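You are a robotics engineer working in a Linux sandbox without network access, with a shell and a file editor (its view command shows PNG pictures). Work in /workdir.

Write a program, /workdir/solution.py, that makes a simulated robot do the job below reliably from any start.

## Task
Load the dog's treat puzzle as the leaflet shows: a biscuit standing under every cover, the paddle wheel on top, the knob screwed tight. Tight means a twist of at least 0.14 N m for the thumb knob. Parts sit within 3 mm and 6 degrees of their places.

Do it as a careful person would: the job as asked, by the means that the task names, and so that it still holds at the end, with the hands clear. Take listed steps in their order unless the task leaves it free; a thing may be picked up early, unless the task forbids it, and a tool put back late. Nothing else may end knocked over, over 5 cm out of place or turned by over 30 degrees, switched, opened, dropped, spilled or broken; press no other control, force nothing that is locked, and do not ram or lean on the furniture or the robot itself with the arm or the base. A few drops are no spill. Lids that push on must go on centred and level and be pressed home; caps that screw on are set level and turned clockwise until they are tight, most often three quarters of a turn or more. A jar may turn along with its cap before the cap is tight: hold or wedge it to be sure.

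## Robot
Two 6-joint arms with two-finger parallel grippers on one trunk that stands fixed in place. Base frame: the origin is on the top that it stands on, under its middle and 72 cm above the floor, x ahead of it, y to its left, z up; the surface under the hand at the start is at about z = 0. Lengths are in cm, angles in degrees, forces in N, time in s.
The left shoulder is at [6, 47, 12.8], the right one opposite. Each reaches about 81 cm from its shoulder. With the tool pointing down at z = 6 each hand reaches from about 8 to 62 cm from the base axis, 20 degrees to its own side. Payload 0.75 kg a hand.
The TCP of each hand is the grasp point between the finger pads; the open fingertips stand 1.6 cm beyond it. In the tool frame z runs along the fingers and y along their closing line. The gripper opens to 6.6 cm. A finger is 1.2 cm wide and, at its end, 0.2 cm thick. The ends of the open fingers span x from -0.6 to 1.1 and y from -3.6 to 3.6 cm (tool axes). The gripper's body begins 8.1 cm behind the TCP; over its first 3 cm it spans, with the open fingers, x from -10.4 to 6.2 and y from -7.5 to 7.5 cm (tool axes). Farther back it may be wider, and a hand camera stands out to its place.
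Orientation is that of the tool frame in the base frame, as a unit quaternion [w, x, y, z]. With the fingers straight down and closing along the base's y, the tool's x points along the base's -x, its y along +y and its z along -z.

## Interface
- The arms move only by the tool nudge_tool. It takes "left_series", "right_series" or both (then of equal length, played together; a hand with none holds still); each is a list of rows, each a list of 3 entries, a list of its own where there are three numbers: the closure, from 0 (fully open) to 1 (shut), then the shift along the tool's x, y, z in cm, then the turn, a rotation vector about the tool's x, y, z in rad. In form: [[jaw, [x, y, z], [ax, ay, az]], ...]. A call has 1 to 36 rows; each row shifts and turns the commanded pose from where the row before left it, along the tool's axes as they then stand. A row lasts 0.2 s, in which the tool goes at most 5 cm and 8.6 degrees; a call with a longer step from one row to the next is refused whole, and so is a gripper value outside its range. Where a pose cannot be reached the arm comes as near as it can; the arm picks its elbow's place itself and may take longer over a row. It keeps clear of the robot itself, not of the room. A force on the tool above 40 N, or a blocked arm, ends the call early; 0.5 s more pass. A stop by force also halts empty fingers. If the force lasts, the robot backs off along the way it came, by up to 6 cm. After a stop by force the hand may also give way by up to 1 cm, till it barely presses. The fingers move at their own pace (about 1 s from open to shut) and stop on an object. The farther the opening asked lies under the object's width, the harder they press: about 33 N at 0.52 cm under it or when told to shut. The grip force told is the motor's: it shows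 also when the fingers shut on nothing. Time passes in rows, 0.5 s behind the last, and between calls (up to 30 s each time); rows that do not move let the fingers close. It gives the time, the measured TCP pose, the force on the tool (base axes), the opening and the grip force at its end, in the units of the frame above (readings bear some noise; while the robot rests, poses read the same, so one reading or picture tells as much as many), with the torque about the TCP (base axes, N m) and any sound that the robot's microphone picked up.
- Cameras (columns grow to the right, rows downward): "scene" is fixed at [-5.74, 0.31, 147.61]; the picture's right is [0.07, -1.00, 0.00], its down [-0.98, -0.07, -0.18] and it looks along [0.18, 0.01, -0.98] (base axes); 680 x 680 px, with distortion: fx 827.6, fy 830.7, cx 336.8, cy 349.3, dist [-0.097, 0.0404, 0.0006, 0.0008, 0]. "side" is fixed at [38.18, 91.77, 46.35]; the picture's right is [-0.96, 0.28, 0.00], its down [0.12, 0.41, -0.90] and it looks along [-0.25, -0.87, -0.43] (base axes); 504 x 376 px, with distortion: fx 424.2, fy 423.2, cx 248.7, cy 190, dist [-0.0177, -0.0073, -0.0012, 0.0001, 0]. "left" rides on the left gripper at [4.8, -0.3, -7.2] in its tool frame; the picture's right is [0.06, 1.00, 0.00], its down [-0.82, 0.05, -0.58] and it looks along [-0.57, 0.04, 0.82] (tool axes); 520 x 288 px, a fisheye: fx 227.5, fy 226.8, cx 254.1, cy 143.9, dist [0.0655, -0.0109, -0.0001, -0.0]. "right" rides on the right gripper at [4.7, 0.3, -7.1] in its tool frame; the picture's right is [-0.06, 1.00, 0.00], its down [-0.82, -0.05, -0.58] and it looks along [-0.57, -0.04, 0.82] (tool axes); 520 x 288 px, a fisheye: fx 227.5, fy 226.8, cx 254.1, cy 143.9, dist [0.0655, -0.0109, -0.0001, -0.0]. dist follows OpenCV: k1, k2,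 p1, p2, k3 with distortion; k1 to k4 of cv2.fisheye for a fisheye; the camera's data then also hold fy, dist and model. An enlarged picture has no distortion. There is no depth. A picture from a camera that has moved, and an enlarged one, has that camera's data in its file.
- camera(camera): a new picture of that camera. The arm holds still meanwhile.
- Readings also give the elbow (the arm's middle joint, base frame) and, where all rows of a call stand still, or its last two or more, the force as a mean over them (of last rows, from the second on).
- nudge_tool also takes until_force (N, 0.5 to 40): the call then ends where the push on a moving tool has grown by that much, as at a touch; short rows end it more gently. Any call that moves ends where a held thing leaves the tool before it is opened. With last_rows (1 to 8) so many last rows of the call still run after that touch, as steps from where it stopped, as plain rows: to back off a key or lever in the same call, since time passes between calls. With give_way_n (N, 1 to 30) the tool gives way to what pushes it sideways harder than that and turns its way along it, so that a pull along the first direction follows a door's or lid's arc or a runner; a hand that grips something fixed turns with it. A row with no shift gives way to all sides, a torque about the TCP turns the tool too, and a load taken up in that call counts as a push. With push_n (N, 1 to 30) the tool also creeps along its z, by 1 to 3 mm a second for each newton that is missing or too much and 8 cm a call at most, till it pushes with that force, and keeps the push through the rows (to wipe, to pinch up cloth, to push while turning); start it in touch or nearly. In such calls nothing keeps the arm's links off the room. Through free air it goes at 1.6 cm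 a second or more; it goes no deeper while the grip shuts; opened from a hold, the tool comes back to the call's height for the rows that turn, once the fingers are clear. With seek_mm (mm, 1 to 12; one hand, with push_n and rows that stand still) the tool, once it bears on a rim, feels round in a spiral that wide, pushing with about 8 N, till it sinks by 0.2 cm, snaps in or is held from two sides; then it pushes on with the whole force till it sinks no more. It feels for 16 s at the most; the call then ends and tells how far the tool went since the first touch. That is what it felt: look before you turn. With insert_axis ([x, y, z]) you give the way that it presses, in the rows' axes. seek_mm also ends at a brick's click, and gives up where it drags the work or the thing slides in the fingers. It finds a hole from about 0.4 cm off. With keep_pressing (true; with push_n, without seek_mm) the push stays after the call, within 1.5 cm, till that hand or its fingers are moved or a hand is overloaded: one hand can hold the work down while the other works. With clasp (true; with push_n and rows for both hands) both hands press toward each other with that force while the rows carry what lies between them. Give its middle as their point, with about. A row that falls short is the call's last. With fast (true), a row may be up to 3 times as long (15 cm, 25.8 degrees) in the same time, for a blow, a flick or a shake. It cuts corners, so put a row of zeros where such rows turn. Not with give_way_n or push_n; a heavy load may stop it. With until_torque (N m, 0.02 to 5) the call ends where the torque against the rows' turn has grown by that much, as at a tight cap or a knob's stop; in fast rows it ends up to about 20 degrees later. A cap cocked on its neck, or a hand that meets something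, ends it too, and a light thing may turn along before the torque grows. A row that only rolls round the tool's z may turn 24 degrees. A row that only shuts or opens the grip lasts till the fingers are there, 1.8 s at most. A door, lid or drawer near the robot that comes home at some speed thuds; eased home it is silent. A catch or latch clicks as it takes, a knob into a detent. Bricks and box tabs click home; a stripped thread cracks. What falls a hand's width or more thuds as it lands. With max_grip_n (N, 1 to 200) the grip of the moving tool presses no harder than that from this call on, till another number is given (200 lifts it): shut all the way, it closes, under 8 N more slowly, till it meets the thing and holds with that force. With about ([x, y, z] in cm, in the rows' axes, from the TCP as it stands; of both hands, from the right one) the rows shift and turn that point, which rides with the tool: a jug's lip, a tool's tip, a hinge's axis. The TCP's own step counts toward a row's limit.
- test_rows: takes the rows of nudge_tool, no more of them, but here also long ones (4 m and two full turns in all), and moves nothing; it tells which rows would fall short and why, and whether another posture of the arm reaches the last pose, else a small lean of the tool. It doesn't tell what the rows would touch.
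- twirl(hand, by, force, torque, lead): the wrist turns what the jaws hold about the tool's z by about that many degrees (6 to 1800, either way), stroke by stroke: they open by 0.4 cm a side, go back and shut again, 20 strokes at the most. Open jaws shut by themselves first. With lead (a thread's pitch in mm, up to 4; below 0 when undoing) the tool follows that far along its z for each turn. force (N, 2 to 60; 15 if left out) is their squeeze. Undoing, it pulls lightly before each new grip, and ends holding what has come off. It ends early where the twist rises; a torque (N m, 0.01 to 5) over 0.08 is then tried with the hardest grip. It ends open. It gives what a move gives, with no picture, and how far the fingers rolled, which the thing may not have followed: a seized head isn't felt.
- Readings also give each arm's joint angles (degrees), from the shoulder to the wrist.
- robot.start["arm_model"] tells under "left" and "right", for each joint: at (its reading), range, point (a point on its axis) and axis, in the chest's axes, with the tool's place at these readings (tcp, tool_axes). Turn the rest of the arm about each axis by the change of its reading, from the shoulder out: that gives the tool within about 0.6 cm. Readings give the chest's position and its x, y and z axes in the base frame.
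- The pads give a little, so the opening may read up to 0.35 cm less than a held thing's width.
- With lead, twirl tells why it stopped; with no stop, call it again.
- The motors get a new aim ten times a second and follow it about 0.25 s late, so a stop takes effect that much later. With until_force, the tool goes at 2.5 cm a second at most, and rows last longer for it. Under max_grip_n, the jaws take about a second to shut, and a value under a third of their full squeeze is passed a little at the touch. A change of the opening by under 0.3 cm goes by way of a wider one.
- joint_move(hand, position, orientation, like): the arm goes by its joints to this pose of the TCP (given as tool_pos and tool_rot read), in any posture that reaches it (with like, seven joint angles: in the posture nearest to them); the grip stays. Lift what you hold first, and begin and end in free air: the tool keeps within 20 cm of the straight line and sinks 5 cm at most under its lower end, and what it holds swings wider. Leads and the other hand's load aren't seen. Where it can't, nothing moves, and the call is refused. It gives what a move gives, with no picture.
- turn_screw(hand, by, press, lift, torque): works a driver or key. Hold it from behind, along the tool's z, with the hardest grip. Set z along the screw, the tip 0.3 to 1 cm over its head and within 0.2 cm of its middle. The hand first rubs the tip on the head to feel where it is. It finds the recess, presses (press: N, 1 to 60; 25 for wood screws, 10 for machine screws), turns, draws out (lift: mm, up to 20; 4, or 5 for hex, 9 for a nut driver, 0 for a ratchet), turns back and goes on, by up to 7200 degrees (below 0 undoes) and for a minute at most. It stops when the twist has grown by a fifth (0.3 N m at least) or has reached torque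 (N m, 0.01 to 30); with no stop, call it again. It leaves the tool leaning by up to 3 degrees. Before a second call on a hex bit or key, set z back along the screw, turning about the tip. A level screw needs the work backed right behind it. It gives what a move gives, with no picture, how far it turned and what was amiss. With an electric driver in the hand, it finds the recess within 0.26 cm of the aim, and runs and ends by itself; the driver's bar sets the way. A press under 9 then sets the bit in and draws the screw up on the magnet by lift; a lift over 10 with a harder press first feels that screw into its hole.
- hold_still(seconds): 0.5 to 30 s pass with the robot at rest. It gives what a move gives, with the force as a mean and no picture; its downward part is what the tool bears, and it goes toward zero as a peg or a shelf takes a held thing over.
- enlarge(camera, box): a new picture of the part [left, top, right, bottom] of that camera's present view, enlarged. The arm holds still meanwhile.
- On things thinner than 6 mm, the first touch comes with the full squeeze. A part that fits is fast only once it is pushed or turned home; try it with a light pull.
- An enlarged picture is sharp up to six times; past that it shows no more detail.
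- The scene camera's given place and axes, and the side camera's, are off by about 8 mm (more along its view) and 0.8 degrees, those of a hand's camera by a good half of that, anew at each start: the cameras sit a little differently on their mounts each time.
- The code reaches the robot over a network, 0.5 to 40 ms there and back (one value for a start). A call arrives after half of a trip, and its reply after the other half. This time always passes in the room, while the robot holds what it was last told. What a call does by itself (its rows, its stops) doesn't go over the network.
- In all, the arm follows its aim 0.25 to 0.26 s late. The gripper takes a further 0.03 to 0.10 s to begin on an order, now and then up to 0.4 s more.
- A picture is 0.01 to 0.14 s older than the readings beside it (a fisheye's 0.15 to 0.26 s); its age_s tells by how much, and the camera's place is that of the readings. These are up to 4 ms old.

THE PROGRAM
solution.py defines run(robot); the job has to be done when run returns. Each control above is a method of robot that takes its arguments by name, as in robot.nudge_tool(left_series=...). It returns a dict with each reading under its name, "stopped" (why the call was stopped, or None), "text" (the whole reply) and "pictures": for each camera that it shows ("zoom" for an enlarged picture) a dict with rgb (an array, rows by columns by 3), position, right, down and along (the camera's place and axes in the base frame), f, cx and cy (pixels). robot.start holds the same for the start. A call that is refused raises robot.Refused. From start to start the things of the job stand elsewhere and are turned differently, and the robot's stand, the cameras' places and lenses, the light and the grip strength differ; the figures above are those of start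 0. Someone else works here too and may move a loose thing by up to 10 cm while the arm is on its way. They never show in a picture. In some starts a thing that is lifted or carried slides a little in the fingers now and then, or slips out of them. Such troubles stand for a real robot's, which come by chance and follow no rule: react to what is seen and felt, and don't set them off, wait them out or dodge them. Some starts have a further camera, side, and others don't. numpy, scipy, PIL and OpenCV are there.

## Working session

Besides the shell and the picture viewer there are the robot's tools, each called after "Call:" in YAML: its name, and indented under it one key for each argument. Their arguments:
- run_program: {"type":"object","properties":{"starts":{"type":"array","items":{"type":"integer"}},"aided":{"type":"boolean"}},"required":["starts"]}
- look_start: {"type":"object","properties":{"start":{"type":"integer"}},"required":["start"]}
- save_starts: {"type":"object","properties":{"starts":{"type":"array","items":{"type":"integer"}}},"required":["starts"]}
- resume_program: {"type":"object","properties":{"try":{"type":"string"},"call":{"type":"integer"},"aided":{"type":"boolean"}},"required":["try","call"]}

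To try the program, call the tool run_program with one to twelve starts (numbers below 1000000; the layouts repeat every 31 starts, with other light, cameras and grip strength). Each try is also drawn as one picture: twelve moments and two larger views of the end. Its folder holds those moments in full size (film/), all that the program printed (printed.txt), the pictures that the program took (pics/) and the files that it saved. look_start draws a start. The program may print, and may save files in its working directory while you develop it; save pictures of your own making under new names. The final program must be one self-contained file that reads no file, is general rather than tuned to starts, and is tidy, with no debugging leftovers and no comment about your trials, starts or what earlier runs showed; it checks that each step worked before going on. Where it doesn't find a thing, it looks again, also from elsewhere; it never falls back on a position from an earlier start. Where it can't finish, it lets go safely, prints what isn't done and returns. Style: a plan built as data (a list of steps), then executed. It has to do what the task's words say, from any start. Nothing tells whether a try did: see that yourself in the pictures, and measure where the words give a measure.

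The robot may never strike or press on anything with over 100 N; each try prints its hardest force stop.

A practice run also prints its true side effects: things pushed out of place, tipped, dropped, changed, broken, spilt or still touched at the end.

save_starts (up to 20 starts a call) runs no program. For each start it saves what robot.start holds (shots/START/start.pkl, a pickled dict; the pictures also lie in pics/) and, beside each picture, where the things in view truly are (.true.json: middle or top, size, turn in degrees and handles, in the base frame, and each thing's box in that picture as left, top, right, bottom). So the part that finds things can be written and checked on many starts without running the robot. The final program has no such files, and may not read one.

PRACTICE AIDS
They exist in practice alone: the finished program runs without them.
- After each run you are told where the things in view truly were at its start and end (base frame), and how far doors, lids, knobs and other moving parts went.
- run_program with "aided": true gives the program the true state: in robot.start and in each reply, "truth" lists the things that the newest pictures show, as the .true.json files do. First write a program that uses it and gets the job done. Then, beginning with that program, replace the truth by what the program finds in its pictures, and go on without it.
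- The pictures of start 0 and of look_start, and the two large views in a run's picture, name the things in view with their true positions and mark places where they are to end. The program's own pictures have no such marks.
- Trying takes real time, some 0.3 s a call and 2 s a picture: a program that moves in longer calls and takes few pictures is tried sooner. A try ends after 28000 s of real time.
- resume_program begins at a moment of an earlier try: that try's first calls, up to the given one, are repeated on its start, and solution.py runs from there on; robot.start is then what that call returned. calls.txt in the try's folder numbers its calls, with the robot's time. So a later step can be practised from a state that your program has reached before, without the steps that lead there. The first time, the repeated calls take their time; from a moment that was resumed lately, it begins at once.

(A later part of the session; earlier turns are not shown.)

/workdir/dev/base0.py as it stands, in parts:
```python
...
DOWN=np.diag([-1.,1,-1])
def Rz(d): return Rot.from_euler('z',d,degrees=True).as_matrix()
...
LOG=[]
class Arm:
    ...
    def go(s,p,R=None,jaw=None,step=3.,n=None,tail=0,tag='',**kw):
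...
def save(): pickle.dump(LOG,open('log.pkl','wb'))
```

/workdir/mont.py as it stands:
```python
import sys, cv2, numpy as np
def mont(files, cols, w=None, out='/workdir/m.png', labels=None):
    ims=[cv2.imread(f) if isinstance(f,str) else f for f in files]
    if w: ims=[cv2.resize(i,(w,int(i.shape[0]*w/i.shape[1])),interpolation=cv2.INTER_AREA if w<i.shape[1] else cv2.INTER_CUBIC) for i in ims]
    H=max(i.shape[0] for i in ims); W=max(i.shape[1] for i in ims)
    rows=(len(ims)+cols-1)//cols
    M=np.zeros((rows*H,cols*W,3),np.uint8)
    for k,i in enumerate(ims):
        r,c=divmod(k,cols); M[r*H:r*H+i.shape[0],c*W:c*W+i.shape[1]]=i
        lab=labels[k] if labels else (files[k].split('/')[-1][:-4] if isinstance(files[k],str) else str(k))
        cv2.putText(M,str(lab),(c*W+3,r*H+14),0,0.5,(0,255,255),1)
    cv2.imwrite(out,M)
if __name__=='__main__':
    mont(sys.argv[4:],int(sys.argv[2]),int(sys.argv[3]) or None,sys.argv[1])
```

Call:
run_program:
  starts: [0]

```text
start 0: the program ran to its end; ended at 42 s after 56 calls; force stops 0; side effects: none; picture: runs/003_start0/film.png
truly, at the start (base frame, cm): treat puzzle board middle [29.5, 2.4, 4.2], turned -176.0 degrees; dog biscuit middle [23.0, 38.6, 0.9], turned -4.0 degrees; round cover middle [43.2, -22.2, 1.8], turned -37.0 degrees; dog biscuit middle [39.9, 39.4, 1.3], turned 117.0 degrees; square cover middle [28.3, -34.9, 1.8], turned -98.0 degrees; dog biscuit middle [10.1, 9.8, 1.3], turned -140.0 degrees; hexagonal cover middle [24.3, -27.6, 1.8], turned 84.0 degrees; dog biscuit middle [8.7, 21.0, 1.3], turned 17.0 degrees; round cover middle [12.1, -22.1, 1.8], turned -132.0 degrees; dog biscuit middle [7.5, 27.9, 1.3], turned 11.0 degrees; square cover middle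 [10.4, -5.0, 1.8], turned 103.0 degrees; dog biscuit middle [19.8, 22.9, 2.0], turned -90.0 degrees; hexagonal cover middle [28.9, -18.5, 1.8], turned -64.0 degrees; spinner hub middle [46.7, 6.6, 2.0], turned 172.0 degrees; paddle wheel middle [40.3, 26.9, 0.8], turned 87.0 degrees; thumb knob middle [44.4, -32.3, 1.0], turned 104.0 degrees
truly, at the end (base frame, cm): treat puzzle board middle [29.5, 2.4, 4.2], turned -176.0 degrees; dog biscuit middle [23.0, 38.6, 0.9], turned -4.0 degrees; round cover middle [43.2, -22.2, 1.8], turned -37.0 degrees; dog biscuit middle [39.9, 39.4, 1.3], turned 117.0 degrees; square cover middle [28.3, -34.9, 1.8], turned -98.0 degrees; dog biscuit middle [10.1, 9.8, 1.3], turned -140.0 degrees; hexagonal cover middle [24.3, -27.6, 1.8], turned 84.0 degrees; dog biscuit middle [8.7, 21.0, 1.3], turned 17.0 degrees; round cover middle [12.1, -22.1, 1.8], turned -132.0 degrees; dog biscuit middle [7.5, 27.9, 1.3], turned 11.0 degrees; square cover middle [10.4, -5.0, 1.8], turned 103.0 degrees; dog biscuit middle [19.8, 22.9, 2.0], turned -90.0 degrees; hexagonal cover middle [28.9, -18.5, 1.8], turned -64.0 degrees; spinner hub middle [46.7, 6.6, 2.0], turned 172.0 degrees; paddle wheel middle [40.3, 26.9, 0.8], turned 87.0 degrees; thumb knob middle [44.4, -32.3, 1.0], turned 104.0 degrees
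3] [ 0.46 -0.11 -0.11] F [-5.5, 12.7, -4.6] gap 6.59 None []
ax2 +0.1 left t 31.4 rt 1.5 cmd [28.8  2.8 16.1] err [ 0.13  0.26 -0.03] [ 0.46  0.   -0.11] F [-6.3, 12.2, -3.9] gap 6.59 None []
ax2 +0.1 left t 32.1 rt 0.7 cmd [28.8  2.8 16.2] err [ 0.13  0.25 -0.01] [ 0.46 -0.11 -0.11] F [-5.6, 12.7, -4.4] gap 6.59 None []
ax2 +0.1 left t 32.8 rt 0.8 cmd [28.8  2.8 16.3] err [0.13 0.23 0.02] [ 0.46 -0.11 -0.11] F [-6.5, 12.1, -4.0] gap 6.59 None []
ax2 +0.1 left t 33.5 rt 0.8 cmd [28.8  2.8 16.4] err [0.16 0.2  0.07] [ 0.46 -0.11 -0.11] F [-6.7, 12.9, -3.8] gap 6.59 None []
ax2 +0.1 left t 34.2 rt 0.8 cmd [28.8  2.8 16.5] err [0.16 0.18 0.01] [ 0.46 -0.11 -0.11] F [-6.5, 13.2, -4.4] gap 6.59 None []
ax2 +0.1 left t 35.0 rt 0.9 cmd [28.8  2.8 16.6] err [0.15 0.19 0.04] [ 0.46 -0.11 -0.11] F [-6.5, 13.2, -3.8] gap 6.59 None []
ax2 -0.1 left t 35.7 rt 0.9 cmd [28.8  2.8 16.5] err [0.15 0.18 0.12] [ 0.46 -0.11 -0.11] F [-5.5, 11.3, -3.9] gap 6.59 None []
ax2 -0.1 left t 36.4 rt 2.0 cmd [28.8  2.8 16.4] err [0.19 0.07 0.22] [ 0.34 -0.23 -0.11] F [-0.8, 1.2, 1.1] gap 6.59 None []
ax2 -0.1 left t 37.1 rt 0.8 cmd [28.8  2.8 16.3] err [ 0.23 -0.02  0.3 ] [ 0.   -0.23 -0.11] F [1.4, -3.0, 3.9] gap 6.59 None []
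ax2 -0.1 left t 37.8 rt 0.7 cmd [28.8  2.8 16.2] err [ 0.24 -0.05  0.35] [ 0.   -0.23 -0.11] F [2.8, -4.3, 4.0] gap 6.59 None []
ax2 -0.1 left t 38.5 rt 0.6 cmd [28.8  2.8 16.1] err [ 0.25 -0.08  0.43] [-0.11 -0.34 -0.11] F [3.6, -3.4, 3.7] gap 6.59 None []
ax2 -0.1 left t 39.3 rt 0.7 cmd [28.8  2.8 16. ] err [ 0.27 -0.09  0.45] [-0.11 -0.34 -0.11] F [1.8, -3.0, 4.2] gap 6.59 None []
ax2 -0.1 left t 40.0 rt 0.7 cmd [28.8  2.8 15.9] err [0.22 0.01 0.25] [ 0.11 -0.34 -0.11] F [3.4, -4.7, 2.6] gap 6.59 None []
ax2 -0.1 left t 40.7 rt 0.7 cmd [28.8  2.8 15.8] err [ 0.22 -0.01  0.3 ] [ 0.11 -0.34 -0.11] F [2.9, -3.7, 3.9] gap 6.59 None []
ax2 +1.0 left t 41.6 rt 1.9 cmd [28.8  2.8 16.8] err [ 0.11  0.22 -0.27] [ 0.69  0.11 -0.11] F [-5.7, 10.8, -4.5] gap 6.59 None []
ax2 -1.0 left t 42.3 rt 0.7 cmd [28.8  2.8 15.8] err [ 0.25 -0.07  0.44] [-0.11 -0.46 -0.11] F [2.4, -2.8, 3.0] gap 6.59 None []
{'stopped': None, 'text': "left hand would fall short: row 3, 4 (row 3: the arm would meet the robot's body; short by 4.9 cm and 0.0 degrees; no clear posture reaches the last pose from here)", 'left hand would fall short': "row 3, 4 (row 3: the arm would meet the robot's body; short by 4.9 cm and 0.0 degrees; no clear posture reaches the last pose from here)", 'pictures': {}}
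```

```bash
cd /workdir; d=$(ls -d runs/* | tail -1); ls $d $d/pics | head -30; cat $d/printed.txt | cut -c1-1000; head -5 $d/calls.txt | cut -c1-300
```

```text
runs/003_start0:
calls.txt
film
film.png
log.pkl
pics
printed.txt
solution.py

runs/003_start0/pics:
000_left.json
000_left.png
000_right.json
000_right.png
000_scene.json
000_scene.png
000_side.json
000_side.png
003_left.json
003_left.png
 right t 2.5 rt 2.5 cmd [ 25. -40.  25.] err [0.13 0.13 0.08] [ 0.34 -0.11 -0.23] F [4.4, 2.2, 3.5] gap 6.59 None []
t: 2.5
left_tool_pos: [32.46, 13.68, 21.46]
left_tool_rot: [-0.009, 0.003, 1.0, 0.01]
left_contact_force: [-3.3, 2.8, -2.4]
left_moment: [-0.02, -0.09, 0.03]
left_finger_gap: 6.59
left_grip_force: 0.0
left_joint angles: [51.5, 14.2, 0.0, 73.9, 0.1, 93.5, 51.2]
left_elbow: [14.19, 36.7, 40.4]
right_tool_pos: [25.13, -39.87, 25.08]
right_tool_rot: [0.001, 0.002, 1.0, 0.003]
right_contact_force: [4.4, 2.2, 3.5]
right_moment: [-0.02, -0.12, -0.11]
right_finger_gap: 6.59
right_grip_force: 0.1
right_joint angles: [20.3, -29.3, 0.0, 113.2, 0.2, 95.9, 20.4]
right_elbow: [-2.9, -50.28, 41.9]
right joints allow a turn about the tool's z of: [150.0, -190.0]
chest position: [0.01, 0.0, 12.82]
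chest axes: [[1.0, 0.0, 0.0], [0.0, 1.0, 0.0], [0.0, 0.0, 1.0]]
 left t 4.0 rt 1.0 cmd [29.  3. 16.] err [ 0.01  0.11 -0.03] [ 0.46  0.   -0.34] F [-6.8, 12.5, -5.0] gap 6.59 None []
1.3250088691711426 taken dict_keys(['stopped', 'text', 'taken', 'pictures'])
1.2090651988983154 t: 5.5
left_tool_pos: [29.04, 3.06, 15.99]
left_tool_rot: [0.0, 0.002, 1.0, 0.003]
left_contact_force: [-6.7, 12.3, -3.4]
left_mean force: [-5.83, 12.56, -4.13]
left_moment: [-0.13, 0.02, -0.07]
left_finger_gap: 6.59
left_grip_force: 0.0
left_joint angles: [62.4, 29.0, 0.0, 61.4, -0.2, 90.0, 62.2]
left_elbow: [15.11, 29.49, 36.18]
right_tool_pos: [25.0, -39.93, 25.06]
right_tool_rot: [0.002, 0.001, 1.0, 0.005]
right_contact_force: [2.3, 3.3, 2.8]
right_mean force: [2.09, 2.74, 2.15]
right_moment: [-0.01, -0.13, -0.1]
right_finger_gap: 6.59
right_grip_force: 0.0
right_joint angles: [20.0, -29.7, 0.0, 113.5, 0.5, 95.8, 20.0]
right_elbow: [-3.1, -50.29, 41.8]
chest position: [0.01, 0.0, 12.82]
chest axes: [[1.0, 0.0, 0.0], [0.0, 1.0, 0.0], [0.0, 0.0, 1.0]]
zero left t 6.3 rt 1.6 cmd [29.  3. 16.] err [ 0.04  0.05 -0.01] [ 0.34  0.   -0.23] F [-6.3, 11.0, -4.1] gap 6.59 None []
zero left t 7.0 rt 0.6 cmd [29.  3. 16.] err [0.04 0.04 0.  ] [ 0.34  0.   -0.23] F [-6.0, 10.5, -2.7] gap 6.59 None []
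zero left t 7.7 rt 0.7 cmd [29.  3. 16.] err [0.04 0.03 0.  ] [ 0.34  0.   -0.23] F [-5.1, 11.0, -3.2] gap 6.59 None []
ax0 +0.1 left t 8.4 rt 0.5 cmd [29.1  3.  16. ] err [-0.06  0.04  0.03] [ 0.46  0.   -0.23] F [-6.0, 12.0, -3.4] gap 6.59 None []
ax0 +0.1 left t 9.1 rt 0.7 cmd [29.2  3.  16. ] err [-0.16  0.    0.05] [ 0.46  0.   -0.23] F [-7.4, 12.3, -4.9] gap 6.59 None []
ax0 +0.1 left t 9.9 rt 0.6 cmd [29.3  3.  16. ] err [-0.22  0.02  0.06] [ 0.46  0.   -0.23] F [-5.4, 11.5, -3.8] gap 6.59 None []
ax0 +0.1 left t 10.6 rt 0.5 cmd [29.4  3.  16. ] err [-0.25 -0.03  0.08] [ 0.46  0.   -0.23] F [-6.7, 12.9, -4.1] gap 6.59 None []
ax0 +0.1 left t 11.3 rt 1.5 cmd [29.5  3.  16. ] err [-0.29  0.    0.08] [ 0.46  0.   -0.11] F [-5.8, 9.0, -2.0] gap 6.59 None []
ax0 +0.1 left t 12.0 rt 0.6 cmd [29.6  3.  16. ] err [-0.24  0.04  0.  ] [0.46 0.   0.  ] F [-7.7, 12.3, -3.0] gap 6.59 None []
ax0 -0.1 left t 12.7 rt 0.6 cmd [29.5  3.  16. ] err [-0.11  0.01  0.02] [0.46 0.   0.  ] F [-3.6, 5.4, -1.8] gap 6.59 None []
ax0 -0.1 left t 13.4 rt 1.0 cmd [29.4  3.  16. ] err [-0.01  0.01  0.02] [0.46 0.   0.  ] F [-1.9, 3.5, -0.6] gap 6.59 None []
ax0 -0.1 left t 14.2 rt 0.7 cmd [29.3  3.  16. ] err [0.1  0.   0.01] [ 0.46 -0.11  0.  ] F [0.9, -0.1, 0.1] gap 6.59 None []
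ax0 -0.1 left t 14.9 rt 0.8 cmd [29.2  3.  16. ] err [ 0.23 -0.03 -0.02] [ 0.34 -0.11  0.  ] F [4.1, -6.9, 3.4] gap 6.59 None []
ax0 -0.1 left t 15.6 rt 0.8 cmd [29.1  3.  16. ] err [ 0.33 -0.02 -0.07] [ 0.34 -0.11  0.  ] F [4.1, -7.6, 3.2] gap 6.59 None []
ax0 -0.1 left t 16.3 rt 1.5 cmd [29.  3. 16.] err [ 0.32 -0.04 -0.1 ] [ 0.34 -0.11 -0.11] F [4.4, -8.1, 3.4] gap 6.59 None []
ax0 -0.1 left t 17.0 rt 0.7 cmd [28.9  3.  16. ] err [ 0.33 -0.05 -0.21] [ 0.46  0.   -0.11] F [5.6, -8.7, 3.6] gap 6.59 None []
ax0 -0.1 left t 17.8 rt 0.8 cmd [28.8  3.  16. ] err [ 0.3  -0.07 -0.29] [ 0.57  0.   -0.11] F [6.2, -9.3, 4.0] gap 6.59 None []
ax0 +1.0 left t 18.5 rt 0.7 cmd [29.8  3.  16. ] err [-0.21  0.05 -0.01] [0.46 0.   0.  ] F [-6.7, 11.2, -3.6] gap 6.59 None []
ax0 -1.0 left t 19.2 rt 0.7 cmd [28.8  3.  16. ] err [ 0.36 -0.1  -0.28] [ 0.57  0.   -0.11] F [6.2, -10.5, 3.5] gap 6.59 None []
ax1 +0.1 left t 19.9 rt 0.6 cmd [28.8  3.1 16. ] err [ 0.32 -0.15 -0.44] [ 0.69  0.11 -0.11] F [5.8, -10.6, 3.1] gap 6.59 None []
ax1 +0.1 left t 20.6 rt 0.8 cmd [28.8  3.2 16. ] err [ 0.25 -0.1  -0.78] [ 1.15  0.23 -0.11] F [8.2, -13.8, 1.6] gap 6.59 None []
ax1 +0.1 left t 21.3 rt 1.7 cmd [28.8  3.3 16. ] err [ 0.24 -0.19 -0.67] [ 1.03  0.23 -0.11] F [6.7, -13.7, 2.2] gap 6.59 None []
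ax1 +0.1 left t 22.1 rt 0.5 cmd [28.8  3.4 16. ] err [ 0.16 -0.15 -0.65] [ 1.03  0.34 -0.11] F [7.1, -14.9, 2.5] gap 6.59 None []
ax1 +0.1 left t 22.8 rt 0.5 cmd [28.8  3.5 16. ] err [ 0.12 -0.18 -0.64] [ 1.03  0.34 -0.11] F [7.3, -14.3, 2.3] gap 6.59 None []
ax1 +0.1 left t 23.5 rt 0.6 cmd [28.8  3.6 16. ] err [ 0.06 -0.19 -0.73] [ 1.03  0.23 -0.11] F [6.7, -13.7, 2.0] gap 6.59 None []
ax1 -0.1 left t 24.2 rt 0.7 cmd [28.8  3.5 16. ] err [ 0.06 -0.08 -0.72] [ 1.03  0.23 -0.11] F [2.3, -4.1, -0.7] gap 6.59 None []
ax1 -0.1 left t 24.9 rt 0.7 cmd [28.8  3.4 16. ] err [ 0.04  0.06 -0.7 ] [ 1.15  0.23 -0.11] F [-2.2, 1.2, -3.7] gap 6.59 None []
ax1 -0.1 left t 25.6 rt 0.7 cmd [28.8  3.3 16. ] err [ 0.07  0.14 -0.54] [ 1.15  0.23 -0.11] F [-3.7, 7.2, -4.5] gap 6.59 None []
ax1 -0.1 left t 26.4 rt 1.7 cmd [28.8  3.2 16. ] err [ 0.07  0.23 -0.52] [ 1.15  0.23 -0.11] F [-3.5, 6.5, -3.1] gap 6.59 None []
ax1 -0.1 left t 27.1 rt 0.7 cmd [28.8  3.1 16. ] err [ 0.12  0.25 -0.24] [ 0.8   0.11 -0.11] F [-4.7, 10.4, -3.6] gap 6.59 None []
ax1 -0.1 left t 27.8 rt 0.7 cmd [28.8  3.  16. ] err [0.15 0.22 0.02] [ 0.46  0.   -0.11] F [-5.8, 13.2, -5.0] gap 6.59 None []
ax1 -0.1 left t 28.5 rt 0.7 cmd [28.8  2.9 16. ] err [0.14 0.24 0.07] [ 0.46 -0.11 -0.11] F [-5.9, 12.6, -3.7] gap 6.59 None []
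ax1 -0.1 left t 29.2 rt 0.7 cmd [28.8  2.8 16. ] err [0.14 0.25 0.09] [ 0.46 -0.11 -0.11] F [-5.6, 12.7, -3.7] gap 6.59 None []
ax1 +1.0 left t 29.9 rt 0.8 cmd [28.8  3.8 16. ] err [-0.08 -0.3  -0.68] [ 1.03  0.23 -0.11] F [6.1, -13.4, 2.4] gap 6.59 None []
ax1 -1.0 left t 30.6 rt 0.7 cmd [28.8  2.8 16. ] err [ 0.12  0.29 -0.03] [ 0.46 -0.11 -0.11] F [-5.5, 12.7, -4.6] gap 6.59 None []
ax2 +0.1 left t 31.4 rt 1.5 cmd [28.8  2.8 16.1] err [ 0.13  0.26 -0.03] [ 0.46  0.   -0.11] F [-6.3, 12.2, -3.9] gap 6.59 None []
ax2 +0.1 left t 32.1 rt 0.7 cmd [28.8  2.8 16.2] err [ 0.13  0.25 -0.01] [ 0.46 -0.11 -0.11] F [-5.6, 12.7, -4.4] gap 6.59 None []
ax2 +0.1 left t 32.8 rt 0.8 cmd [28.8  2.8 16.3] err [0.13 0.23 0.02] [ 0.46 -0.11 -0.11] F [-6.5, 12.1, -4.0] gap 6.59 None []
ax2 +0.1 left t 33.5 rt 0.8 cmd [28.8  2.8 16.4] err [0.16 0.2  0.07] [ 0.46 -0.11 -0.11] F [-6.7, 12.9, -3.8] gap 6.59 None []
ax2 +0.1 left t 34.2 rt 0.8 cmd [28.8  2.8 16.5] err [0.16 0.18 0.01] [ 0.46 -0.11 -0.11] F [-6.5, 13.2, -4.4] gap 6.59 None []
ax2 +0.1 left t 35.0 rt 0.9 cmd [28.8  2.8 16.6] err [0.15 0.19 0.04] [ 0.46 -0.11 -0.11] F [-6.5, 13.2, -3.8] gap 6.59 None []
ax2 -0.1 left t 35.7 rt 0.9 cmd [28.8  2.8 16.5] err [0.15 0.18 0.12] [ 0.46 -0.11 -0.11] F [-5.5, 11.3, -3.9] gap 6.59 None []
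ax2 -0.1 left t 36.4 rt 2.0 cmd [28.8  2.8 16.4] err [0.19 0.07 0.22] [ 0.34 -0.23 -0.11] F [-0.8, 1.2, 1.1] gap 6.59 None []
ax2 -0.1 left t 37.1 rt 0.8 cmd [28.8  2.8 16.3] err [ 0.23 -0.02  0.3 ] [ 0.   -0.23 -0.11] F [1.4, -3.0, 3.9] gap 6.59 None []
ax2 -0.1 left t 37.8 rt 0.7 cmd [28.8  2.8 16.2] err [ 0.24 -0.05  0.35] [ 0.   -0.23 -0.11] F [2.8, -4.3, 4.0] gap 6.59 None []
ax2 -0.1 left t 38.5 rt 0.6 cmd [28.8  2.8 16.1] err [ 0.25 -0.08  0.43] [-0.11 -0.34 -0.11] F [3.6, -3.4, 3.7] gap 6.59 None []
ax2 -0.1 left t 39.3 rt 0.7 cmd [28.8  2.8 16. ] err [ 0.27 -0.09  0.45] [-0.11 -0.34 -0.11] F [1.8, -3.0, 4.2] gap 6.59 None []
ax2 -0.1 left t 40.0 rt 0.7 cmd [28.8  2.8 15.9] err [0.22 0.01 0.25] [ 0.11 -0.34 -0.11] F [3.4, -4.7, 2.6] gap 6.59 None []
ax2 -0.1 left t 40.7 rt 0.7 cmd [28.8  2.8 15.8] err [ 0.22 -0.01  0.3 ] [ 0.11 -0.34 -0.11] F [2.9, -3.7, 3.9] gap 6.59 None []
ax2 +1.0 left t 41.6 rt 1.9 cmd [28.8  2.8 16.8] err [ 0.11  0.22 -0.27] [ 0.69  0.11 -0.11] F [-5.7, 10.8, -4.5] gap 6.59 None []
ax2 -1.0 left t 42.3 rt 0.7 cmd [28.8  2.8 15.8] err [ 0.25 -0.07  0.44] [-0.11 -0.46 -0.11] F [2.4, -2.8, 3.0] gap 6.59 None []
{'stopped': None, 'text': "left hand would fall short: row 3, 4 (row 3: the arm would meet the robot's body; short by 4.9 cm and 0.0 degrees; no clear posture reaches the last pose from here)", 'left hand would fall short': "row 3, 4 (row 3: the arm would meet the robot's body; short by 4.9 cm and 0.0 degrees; no clear posture reaches the last pose from here)", 'pictures': {}}
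1 2.5 s nudge_tool
2 4.0 s nudge_tool
3 4.0 s camera
4 5.5 s hold_still
5 6.3 s nudge_tool
```

```bash
cd /workdir; cat > dev/kin0.py <<'E'
import numpy as np, pickle
from scipy.spatial.transform import Rotation as Rot
def q2R(q): return Rot.from_quat([q[1],q[2],q[3],q[0]]).as_matrix()
class Kin:
    def __init__(s,start,side):
        m=start['arm_model'][side]; idx=[0,1,3,4,5,6]
        C=np.array(start['chest axes']).T; c=np.array(start['chest position'])
        s.at=np.array(m['at'])[idx]; s.pt=np.array(m['point'])[idx]@C.T+c; s.ax=np.array(m['axis'])[idx]@C.T
        s.ax/=np.linalg.norm(s.ax,axis=1)[:,None]
        s.p0=C@np.array(m['tcp'])+c; s.R0=Rot.from_matrix(C@np.array(m['tool_axes']).T).as_matrix()
    def fk(s,q,full=False):
        R=np.eye(3); t=np.zeros(3); A=[];P=[];F=[]
        for a,p,d in zip(s.ax,s.pt,np.radians(np.array(q)-s.at)):
            A.append(R@a); P.append(R@p+t)
            Rj=Rot.from_rotvec(a*d).as_matrix()
            t=t+R@(p-Rj@p); R=R@Rj; F.append((R,t))
        p=R@s.p0+t
        A=np.array(A);P=np.array(P)
        if full: return p,R@s.R0,A,P,F
        return p,R@s.R0,np.vstack([np.cross(A,p-P).T,A.T])*np.pi/180
    def ik(s,p,R,q):
        q=np.array(q,float)
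        for i in range(30):
            a,B,J=s.fk(q); e=np.r_[p-a,Rot.from_matrix(R@B.T).as_rotvec()]
            d=np.linalg.solve(J,e); q+=d/max(1,np.abs(d).max()/20)
            if np.abs(d).max()<1e-5: break
        return q
E
python3 - <<'E'
import sys; sys.path.insert(0,'dev')
from kin0 import *
np.set_printoptions(precision=2,suppress=True,linewidth=200)
st=pickle.load(open('shots/0/start.pkl','rb')); K=Kin(st,'left')
for e in pickle.load(open('runs/003_start0/log.pkl','rb'))[1:]:
    r=e['r']; q=np.array(r['left_joint angles'])[[0,1,3,4,5,6]]
    qm=K.ik(np.array(r['left_tool_pos']),q2R(r['left_tool_rot']),q); qc=K.ik(e['cp'],e['cR'],q)
    print('%9s'%e['tag'],qm,qm-qc,' fkerr',K.fk(q)[0]-r['left_tool_pos'])
print(K.fk(q)[2])
E
```

```text
          [62.42 28.85 61.69 -0.17 89.89 62.04] [ 0.02  0.12 -0.14 -0.21  0.43 -0.33]  fkerr [ 0.02  0.02 -0.  ]
     zero [62.4  28.92 61.52 -0.12 89.87 62.14] [-0.    0.2  -0.3  -0.16  0.41 -0.23]  fkerr [ 0.03  0.01 -0.  ]
     zero [62.4  28.94 61.47 -0.12 89.91 62.14] [ 0.    0.22 -0.36 -0.16  0.45 -0.23]  fkerr [ 0.03  0.02 -0.01]
     zero [62.41 28.97 61.43 -0.12 89.92 62.15] [ 0.01  0.24 -0.39 -0.16  0.46 -0.22]  fkerr [ 0.04 -0.    0.04]
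 ax0 +0.1 [62.42 29.03 61.27 -0.17 90.12 62.16] [ 0.13  0.19 -0.37 -0.21  0.59 -0.1 ]  fkerr [0.03 0.02 0.06]
 ax0 +0.1 [62.45 29.12 61.09 -0.17 90.22 62.19] [ 0.25  0.16 -0.37 -0.21  0.61  0.02]  fkerr [0.04 0.02 0.01]
 ax0 +0.1 [62.39 29.12 61.07 -0.17 90.24 62.13] [ 0.3   0.05 -0.2  -0.21  0.55  0.07]  fkerr [0.   0.   0.05]
 ax0 +0.1 [62.35 29.31 60.71 -0.17 90.4  62.09] [ 0.36  0.13 -0.36 -0.21  0.64  0.13]  fkerr [-0.03 -0.02  0.01]
 ax0 +0.1 [62.27 29.31 60.71 -0.17 90.4  62.13] [ 0.38  0.01 -0.17 -0.21  0.57  0.27]  fkerr [ 0.01 -0.04  0.06]
 ax0 +0.1 [62.1  29.4  60.72 -0.17 90.31 62.07] [ 0.31 -0.02  0.03 -0.21  0.39  0.31]  fkerr [ 0.01 -0.    0.06]
 ax0 -0.1 [62.08 29.5  60.51 -0.17 90.41 62.05] [ 0.19  0.2  -0.37 -0.21  0.57  0.19]  fkerr [ 0.   -0.01  0.  ]
 ax0 -0.1 [62.08 29.5  60.51 -0.17 90.41 62.05] [ 0.09  0.31 -0.56 -0.21  0.65  0.09]  fkerr [ 0.   -0.01  0.  ]
 ax0 -0.1 [62.12 29.48 60.55 -0.27 90.33 62.09] [ 0.02  0.42 -0.71 -0.32  0.64  0.02]  fkerr [-0.01  0.    0.01]
 ax0 -0.1 [62.08 29.5  60.59 -0.22 90.18 62.05] [-0.11  0.54 -0.86 -0.26  0.57 -0.11]  fkerr [-0.02 -0.   -0.01]
 ax0 -0.1 [62.08 29.47 60.72 -0.22 90.07 62.05] [-0.22  0.63 -0.92 -0.26  0.54 -0.22]  fkerr [-0.02 -0.01 -0.01]
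 ax0 -0.1 [62.2  29.39 60.92 -0.22 89.96 62.06] [-0.2   0.66 -0.91 -0.26  0.5  -0.31]  fkerr [ 0.01 -0.03  0.02]
 ax0 -0.1 [62.28 29.44 61.04 -0.17 89.94 62.13] [-0.22  0.83 -0.97 -0.21  0.55 -0.34]  fkerr [ 0.01 -0.03  0.02]
 ax0 -0.1 [62.44 29.43 61.22 -0.22 89.88 62.3 ] [-0.16  0.93 -0.98 -0.27  0.56 -0.28]  fkerr [ 0.03  0.01 -0.  ]
 ax0 +1.0 [61.86 29.64 60.33 -0.17 90.45 61.83] [ 0.27 -0.01  0.03 -0.22  0.38  0.27]  fkerr [-0.03 -0.    0.05]
 ax0 -1.0 [62.4  29.56 60.98 -0.22 89.98 62.25] [-0.21  1.06 -1.22 -0.27  0.67 -0.32]  fkerr [-0.01  0.01  0.01]
 ax1 +0.1 [62.39 29.54 61.31 -0.17 89.82 62.25] [-0.16  1.25 -1.24 -0.22  0.64 -0.27]  fkerr [ 0.01 -0.01  0.01]
 ax1 +0.1 [62.43 29.55 61.96 -0.28 89.63 62.29] [-0.07  1.47 -0.94 -0.33  0.59 -0.18]  fkerr [ 0.01 -0.03  0.07]
 ax1 +0.1 [62.41 29.42 61.96 -0.23 89.65 62.27] [-0.03  1.56 -1.29 -0.28  0.75 -0.14]  fkerr [ 0. -0. -0.]
 ax1 +0.1 [62.38 29.08 62.49 -0.13 89.52 62.24] [-0.01  1.42 -1.1  -0.17  0.75 -0.12]  fkerr [ 0.02 -0.03  0.03]
 ax1 +0.1 [62.38 28.89 62.79 -0.13 89.41 62.24] [ 0.04  1.44 -1.14 -0.17  0.77 -0.07]  fkerr [ 0.01  0.   -0.02]
 ax1 +0.1 [62.44 28.59 63.45 -0.23 88.99 62.3 ] [ 0.15  1.35 -0.82 -0.27  0.49  0.05]  fkerr [0.01 0.03 0.02]
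 ax1 -0.1 [62.43 28.57 63.47 -0.23 89.   62.29] [ 0.09  1.12 -0.47 -0.27  0.36 -0.01]  fkerr [0.01 0.02 0.01]
 ax1 -0.1 [62.45 28.55 63.47 -0.28 89.12 62.31] [ 0.06  0.89 -0.12 -0.33  0.35 -0.05]  fkerr [ 0.03 -0.03  0.04]
 ax1 -0.1 [62.43 28.61 63.06 -0.28 89.47 62.29] [-0.01  0.74 -0.19 -0.33  0.56 -0.12]  fkerr [ 0.   -0.01  0.04]
 ax1 -0.1 [62.44 28.63 62.99 -0.28 89.52 62.3 ] [-0.06  0.55  0.09 -0.33  0.48 -0.17]  fkerr [0.   0.   0.02]
 ax1 -0.1 [62.4  28.54 62.6  -0.23 89.64 62.26] [-0.15  0.25  0.05 -0.27  0.46 -0.26]  fkerr [ 0.   -0.02 -0.  ]
 ax1 -0.1 [62.42 28.54 62.1  -0.17 89.78 62.28] [-0.19  0.04 -0.1  -0.21  0.47 -0.3 ]  fkerr [ 0.04 -0.02  0.05]
 ax1 -0.1 [62.51 28.66 61.81 -0.27 89.9  62.37] [-0.14 -0.06 -0.03 -0.31  0.45 -0.26]  fkerr [-0.01 -0.01  0.02]
 ax1 -0.1 [62.56 28.85 61.45 -0.27 90.07 62.42] [-0.15 -0.08 -0.03 -0.31  0.47 -0.26]  fkerr [0.03 0.   0.04]
 ax1 +1.0 [62.53 28.25 63.92 -0.23 88.86 62.39] [ 0.36  1.42 -1.02 -0.27  0.62  0.25]  fkerr [ 0.03 -0.03  0.07]
 ax1 -1.0 [62.56 28.74 61.86 -0.27 89.77 62.42] [-0.15 -0.19  0.38 -0.31  0.17 -0.26]  fkerr [ 0.05 -0.03 -0.  ]
 ax2 +0.1 [62.53 28.86 61.47 -0.17 90.09 62.38] [-0.19 -0.07  0.18 -0.21  0.3  -0.3 ]  fkerr [-0.04 -0.05  0.06]
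 ax2 +0.1 [62.57 28.84 61.28 -0.27 90.25 62.43] [-0.14 -0.1   0.18 -0.31  0.27 -0.25]  fkerr [-0.04 -0.04  0.04]
 ax2 +0.1 [62.58 28.88 60.96 -0.27 90.53 62.44] [-0.13 -0.05  0.05 -0.31  0.36 -0.25]  fkerr [-0.02 -0.05 -0.02]
 ax2 +0.1 [62.57 28.98 60.51 -0.27 90.88 62.42] [-0.14  0.05 -0.21 -0.31  0.52 -0.26]  fkerr [-0.05 -0.02  0.04]
 ax2 +0.1 [62.58 29.03 60.36 -0.27 90.99 62.43] [-0.13  0.09 -0.17 -0.31  0.43 -0.25]  fkerr [-0.05 -0.01 -0.03]
 ax2 +0.1 [62.58 29.   60.16 -0.27 91.21 62.43] [-0.13  0.06 -0.17 -0.31  0.47 -0.25]  fkerr [-0.02 -0.04  0.05]
 ax2 -0.1 [62.59 29.02 60.16 -0.27 91.19 62.44] [-0.12  0.08 -0.37 -0.31  0.64 -0.24]  fkerr [-0.02 -0.04 -0.02]
 ax2 -0.1 [62.63 29.17 59.9  -0.32 91.14 62.47] [-0.09  0.24 -0.82 -0.36  0.78 -0.21]  fkerr [-0.01 -0.02 -0.02]
 ax2 -0.1 [62.57 29.15 59.97 -0.16 90.78 62.42] [-0.14  0.22 -0.94 -0.2   0.61 -0.26]  fkerr [-0.02  0.01 -0.  ]
 ax2 -0.1 [62.57 29.23 59.94 -0.16 90.74 62.43] [-0.14  0.3  -1.16 -0.2   0.76 -0.25]  fkerr [ 0.   -0.03 -0.  ]
 ax2 -0.1 [62.6  29.17 60.08 -0.21 90.51 62.45] [-0.11  0.24 -1.22 -0.25  0.72 -0.23]  fkerr [-0.    0.   -0.04]
 ax2 -0.1 [62.58 29.21 60.16 -0.21 90.38 62.44] [-0.13  0.28 -1.32 -0.25  0.78 -0.24]  fkerr [-0.01 -0.02 -0.01]
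 ax2 -0.1 [62.63 29.11 60.91 -0.31 89.94 62.48] [-0.09  0.17 -0.76 -0.36  0.53 -0.2 ]  fkerr [-0.01 -0.03  0.03]
 ax2 -0.1 [62.64 29.15 60.93 -0.31 89.88 62.49] [-0.08  0.21 -0.93 -0.36  0.66 -0.19]  fkerr [ 0.01 -0.04  0.03]
 ax2 +1.0 [62.57 29.15 60.12 -0.17 91.41 62.42] [-0.14  0.2   0.18 -0.22  0.28 -0.26]  fkerr [-0.01 -0.02  0.02]
 ax2 -1.0 [62.64 29.1  60.75 -0.31 89.85 62.49] [-0.08  0.16 -1.1  -0.35  0.63 -0.19]  fkerr [-0.   -0.01 -0.01]
[[-0.77  0.03 -0.16 -0.31 -0.16 -0.  ]
 [-0.4  -0.05  0.31 -0.16  0.31  0.  ]
 [-0.   -0.87 -0.52 -0.   -0.   -0.  ]
 [ 0.    0.02  0.02 -0.01  0.02 -0.  ]
 [ 0.    0.01  0.01  0.02  0.01  0.  ]
 [-0.02  0.    0.   -0.    0.    0.02]]
```

View /workdir/runs/003_start0/pics/003_left.png

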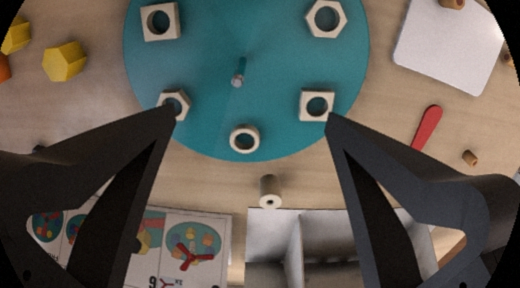

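```bash
cd /workdir; cat >> dev/base0.py <<'E'
def snap(arm,tag,box=None,cam=None):
    cam=cam or arm.side
    r=arm.r.enlarge(camera=cam,box=box) if box else arm.r.camera(camera=cam)
    pic=list(r['pictures'].values())[0]
    LOG.append(dict(kind='pic',side=arm.side,cam=cam,tag=tag,pic=pic,cp=arm.cp.copy(),cR=arm.cR.copy(),truth=r.get('truth'),r={k:v for k,v in arm.last.items() if k not in('pictures','truth')}))
    return pic
def begin(robot):
    LOG.append(dict(kind='start',r={k:v for k,v in robot.start.items() if k!='pictures'}))
E
cat dev/base0.py > solution.py; cat >> solution.py <<'E'
def run(robot):
    begin(robot)
    T=robot.start['truth']
    def get(n,i=0): return np.array([t for t in T if t['name']==n][i]['centre'])
    L=Arm(robot,'left'); R=Arm(robot,'right')
    R.go([25,-40,25],DOWN)
    b=get('treat puzzle board')
    for yaw,d,z in [(0,(-3,0),20),(0,(-8.5,0),12),(0,(0,0),12),(-60,(0,0),12),(60,(0,0),12),(-120,(0,0),12)]:
        L.go([b[0]+d[0],b[1]+d[1],z],Rz(yaw)@DOWN,tail=2); snap(L,'board'); snap(L,'boardz',[130,0,380,140])
    L.go([b[0]-8.5,b[1],12],DOWN); L.go([b[0]-8.5,b[1],6],DOWN,tail=2); snap(L,'well'); snap(L,'wellz',[180,20,330,110]); 
    snap(L,'finger',[130,80,230,140]);snap(L,'finger',[290,85,390,145])
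    L.go(L.cp,jaw=1,tail=5); snap(L,'shut'); snap(L,'shutz',[200,70,310,135]); L.go(L.cp+[0,0,8],jaw=0,tail=3)
    L.go([b[0]-4,b[1],12],DOWN,tail=2); snap(L,'postz',[200,80,310,160])
    w=get('paddle wheel'); L.go([w[0]-4,w[1],16],DOWN,tail=2); snap(L,'wheel');snap(L,'wheelz',[130,0,380,140]); L.go([w[0],w[1],5],DOWN,tail=2); snap(L,'wheel');snap(L,'wheelz',[180,20,330,110]); L.go(L.cp+[0,0,8])
    for i in (0,3):
        w=get('dog biscuit',i); L.go([w[0],w[1],14]); L.go([w[0],w[1],5],DOWN,tail=2); snap(L,'bisc');snap(L,'biscz',[180,20,330,110]); L.go(L.cp+[0,0,8])
    L.go([25,40,25])
    for n,i in [('round cover',1),('square cover',0),('hexagonal cover',1),('thumb knob',0)]:
        w=get(n,i); R.go([w[0],w[1],14],Rz(60 if 'knob' in n else 0)@DOWN); R.go([w[0],w[1],6],tail=2); snap(R,n);snap(R,n+'z',[170,20,340,130]); R.go(R.cp+[0,0,8])
    w=get('spinner hub'); R.go([30,0,16],Rz(90)@DOWN); R.go([w[0],w[1],16]); R.go([w[0],w[1],7],tail=2); snap(R,'hub');snap(R,'hubz',[170,20,340,130]); R.go(R.cp+[0,0,8])
    save()
E
```

```text
(no output)
```

Call:
run_program:
  starts: [0]
  aided: true

```text
start 0: the program ran to its end; ended at 73 s after 75 calls; force stops 0; side effects: none; picture: runs/004_start0/film.png
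truly, at the start (base frame, cm): treat puzzle board middle [29.5, 2.4, 4.2], turned -176.0 degrees; dog biscuit middle [23.0, 38.6, 0.9], turned -4.0 degrees; round cover middle [43.2, -22.2, 1.8], turned -37.0 degrees; dog biscuit middle [39.9, 39.4, 1.3], turned 117.0 degrees; square cover middle [28.3, -34.9, 1.8], turned -98.0 degrees; dog biscuit middle [10.1, 9.8, 1.3], turned -140.0 degrees; hexagonal cover middle [24.3, -27.6, 1.8], turned 84.0 degrees; dog biscuit middle [8.7, 21.0, 1.3], turned 17.0 degrees; round cover middle [12.1, -22.1, 1.8], turned -132.0 degrees; dog biscuit middle [7.5, 27.9, 1.3], turned 11.0 degrees; square cover middle [10.4, -5.0, 1.8], turned 103.0 degrees; dog biscuit middle [19.8, 22.9, 2.0], turned -90.0 degrees; hexagonal cover middle [28.9, -18.5, 1.8], turned -64.0 degrees; spinner hub middle [46.7, 6.6, 2.0], turned 172.0 degrees; paddle wheel middle [40.3, 26.9, 0.8], turned 87.0 degrees; thumb knob middle [44.4, -32.3, 1.0], turned 104.0 degrees
truly, at the end (base frame, cm): treat puzzle board middle [29.5, 2.4, 4.2], turned -176.0 degrees; dog biscuit middle [23.0, 38.6, 0.9], turned -4.0 degrees; round cover middle [43.2, -22.2, 1.8], turned -37.0 degrees; dog biscuit middle [39.9, 39.4, 1.3], turned 117.0 degrees; square cover middle [28.3, -34.9, 1.8], turned -98.0 degrees; dog biscuit middle [10.1, 9.8, 1.3], turned -140.0 degrees; hexagonal cover middle [24.3, -27.6, 1.8], turned 84.0 degrees; dog biscuit middle [8.7, 21.0, 1.3], turned 17.0 degrees; round cover middle [12.1, -22.1, 1.8], turned -132.0 degrees; dog biscuit middle [7.5, 27.9, 1.3], turned 11.0 degrees; square cover middle [10.4, -5.0, 1.8], turned 103.0 degrees; dog biscuit middle [19.8, 22.9, 2.0], turned -90.0 degrees; hexagonal cover middle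 [28.9, -18.5, 1.8], turned -64.0 degrees; spinner hub middle [46.7, 6.6, 2.0], turned 172.0 degrees; paddle wheel middle [42.6, 32.3, 0.8], turned 87.0 degrees; thumb knob middle [44.4, -32.3, 1.0], turned 104.0 degrees
. ] err [ 0.17 -0.22  0.19] [-0.69 -0.69 -0.46] F [-0.7, -1.6, 3.8] gap 6.55 None []
 left t 45.7 rt 1.2 cmd [ 8.7 21.  13. ] err [ 0.19  0.45 -0.64] [ 0.92 -0.69 -0.23] F [0.1, 0.9, -4.1] gap 6.55 None []
 left t 48.2 rt 3.1 cmd [25. 40. 25.] err [-0.34  0.04 -0.33] [-0.34  0.11  0.  ] F [-3.4, 2.2, -6.0] gap 6.55 None []
 right t 49.4 rt 1.1 cmd [ 12.1 -22.1  14. ] err [ 10.94 -15.16   9.14] [ 0.57  0.23 -1.6 ] F [1.0, 0.5, -2.2] gap 6.59 stopped in row 4 (right hand): the arm was blocked (upper arm on something outside); the commanded pose is now the measured one []
 right t 50.9 rt 1.6 cmd [ 12.1 -22.1   6. ] err [ 11.12 -15.1    9.51] [ 0.8  -0.34 -1.72] F [-0.2, 0.1, 2.0] gap 6.59 None []
 right t 52.2 rt 1.0 cmd [ 12.1 -22.1  14. ] err [ 10.82 -15.21   8.92] [ 0.34  0.57 -1.26] F [1.0, 0.6, -4.1] gap 6.59 None []
 right t 54.1 rt 1.7 cmd [ 28.3 -34.9  14. ] err [ 10.38 -15.4    8.98] [ 0.92  0.34 -1.49] F [-6.7, 2.0, -4.1] gap 6.59 None []
 right t 55.7 rt 1.1 cmd [ 28.3 -34.9   6. ] err [ 10.81 -15.44   9.42] [ 0.92 -0.34 -1.72] F [0.9, 0.0, 4.0] gap 6.59 None []
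 right t 56.8 rt 1.0 cmd [ 28.3 -34.9  14. ] err [ 10.73 -15.4    8.37] [ 1.03  1.15 -1.37] F [-0.5, -0.1, -4.1] gap 6.59 None []
 right t 58.5 rt 2.3 cmd [ 28.9 -18.5  14. ] err [ 10.91 -15.6    9.28] [ 0.57  0.34 -1.15] F [-6.9, -4.2, -4.2] gap 6.59 None []
 right t 60.3 rt 1.6 cmd [ 28.9 -18.5   6. ] err [ 11.13 -15.54   9.66] [ 0.8  -0.23 -1.49] F [0.7, -0.1, 1.8] gap 6.59 None []
 right t 61.4 rt 1.0 cmd [ 28.9 -18.5  14. ] err [ 11.06 -15.53   8.47] [ 0.23  1.15 -1.26] F [0.7, -0.7, -2.9] gap 6.59 None []
 right t 63.5 rt 2.0 cmd [ 44.4 -32.3  14. ] err [ 10.72 -15.76   8.97] [ 0.79  0.46 -1.75] F [-14.6, 1.4, -5.8] gap 6.59 None []
 right t 65.0 rt 2.0 cmd [ 44.4 -32.3   6. ] err [ 10.98 -15.77   8.31] [ 0.81  1.13 -1.43] F [6.3, 0.3, -0.2] gap 6.59 None []
 right t 66.2 rt 1.1 cmd [ 44.4 -32.3  14. ] err [ 10.74 -15.74   8.98] [ 0.84  0.61 -1.33] F [-14.2, 0.7, -6.3] gap 6.59 None []
 right t 69.3 rt 2.9 cmd [30.  0. 16.] err [ 11.56 -15.71   9.43] [ 0.16 -0.   -1.3 ] F [-10.2, -8.2, -7.0] gap 6.59 None []
 right t 70.3 rt 2.0 cmd [46.7  6.6 16. ] err [ -1.75 -20.68   9.4 ] [-0.08  0.08 -1.3 ] F [-8.1, -5.5, -3.2] gap 6.59 None []
 right t 72.0 rt 1.6 cmd [46.7  6.6  7. ] err [ -1.62 -20.62   8.42] [-0.65  0.81 -1.46] F [12.1, 12.0, 3.7] gap 6.59 None []
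 right t 73.1 rt 1.1 cmd [46.7  6.6 15. ] err [ -1.81 -20.72   9.23] [ 0.    0.16 -1.3 ] F [-11.9, -10.3, -7.3] gap 6.59 None []
```

```bash
cd /workdir; python3 - <<'E'
import pickle,glob
from mont import *
d=sorted(glob.glob('runs/*'))[-1]; print(d)
P=[e for e in pickle.load(open(d+'/log.pkl','rb')) if e['kind']=='pic']
print([(i,e['tag']) for i,e in enumerate(P)])
S=[e for e in P[12:] if e['tag'].endswith('z') or e['tag']=='finger']
mont([e['pic']['rgb'][...,::-1] for e in S],3,None,'m.png',[e['tag'] for e in S])
E
```

```text
runs/004_start0
[(0, 'board'), (1, 'boardz'), (2, 'board'), (3, 'boardz'), (4, 'board'), (5, 'boardz'), (6, 'board'), (7, 'boardz'), (8, 'board'), (9, 'boardz'), (10, 'board'), (11, 'boardz'), (12, 'well'), (13, 'wellz'), (14, 'finger'), (15, 'finger'), (16, 'shut'), (17, 'shutz'), (18, 'postz'), (19, 'wheel'), (20, 'wheelz'), (21, 'wheel'), (22, 'wheelz'), (23, 'bisc'), (24, 'biscz'), (25, 'bisc'), (26, 'biscz'), (27, 'round cover'), (28, 'round coverz'), (29, 'square cover'), (30, 'square coverz'), (31, 'hexagonal cover'), (32, 'hexagonal coverz'), (33, 'thumb knob'), (34, 'thumb knobz'), (35, 'hub'), (36, 'hubz')]
```

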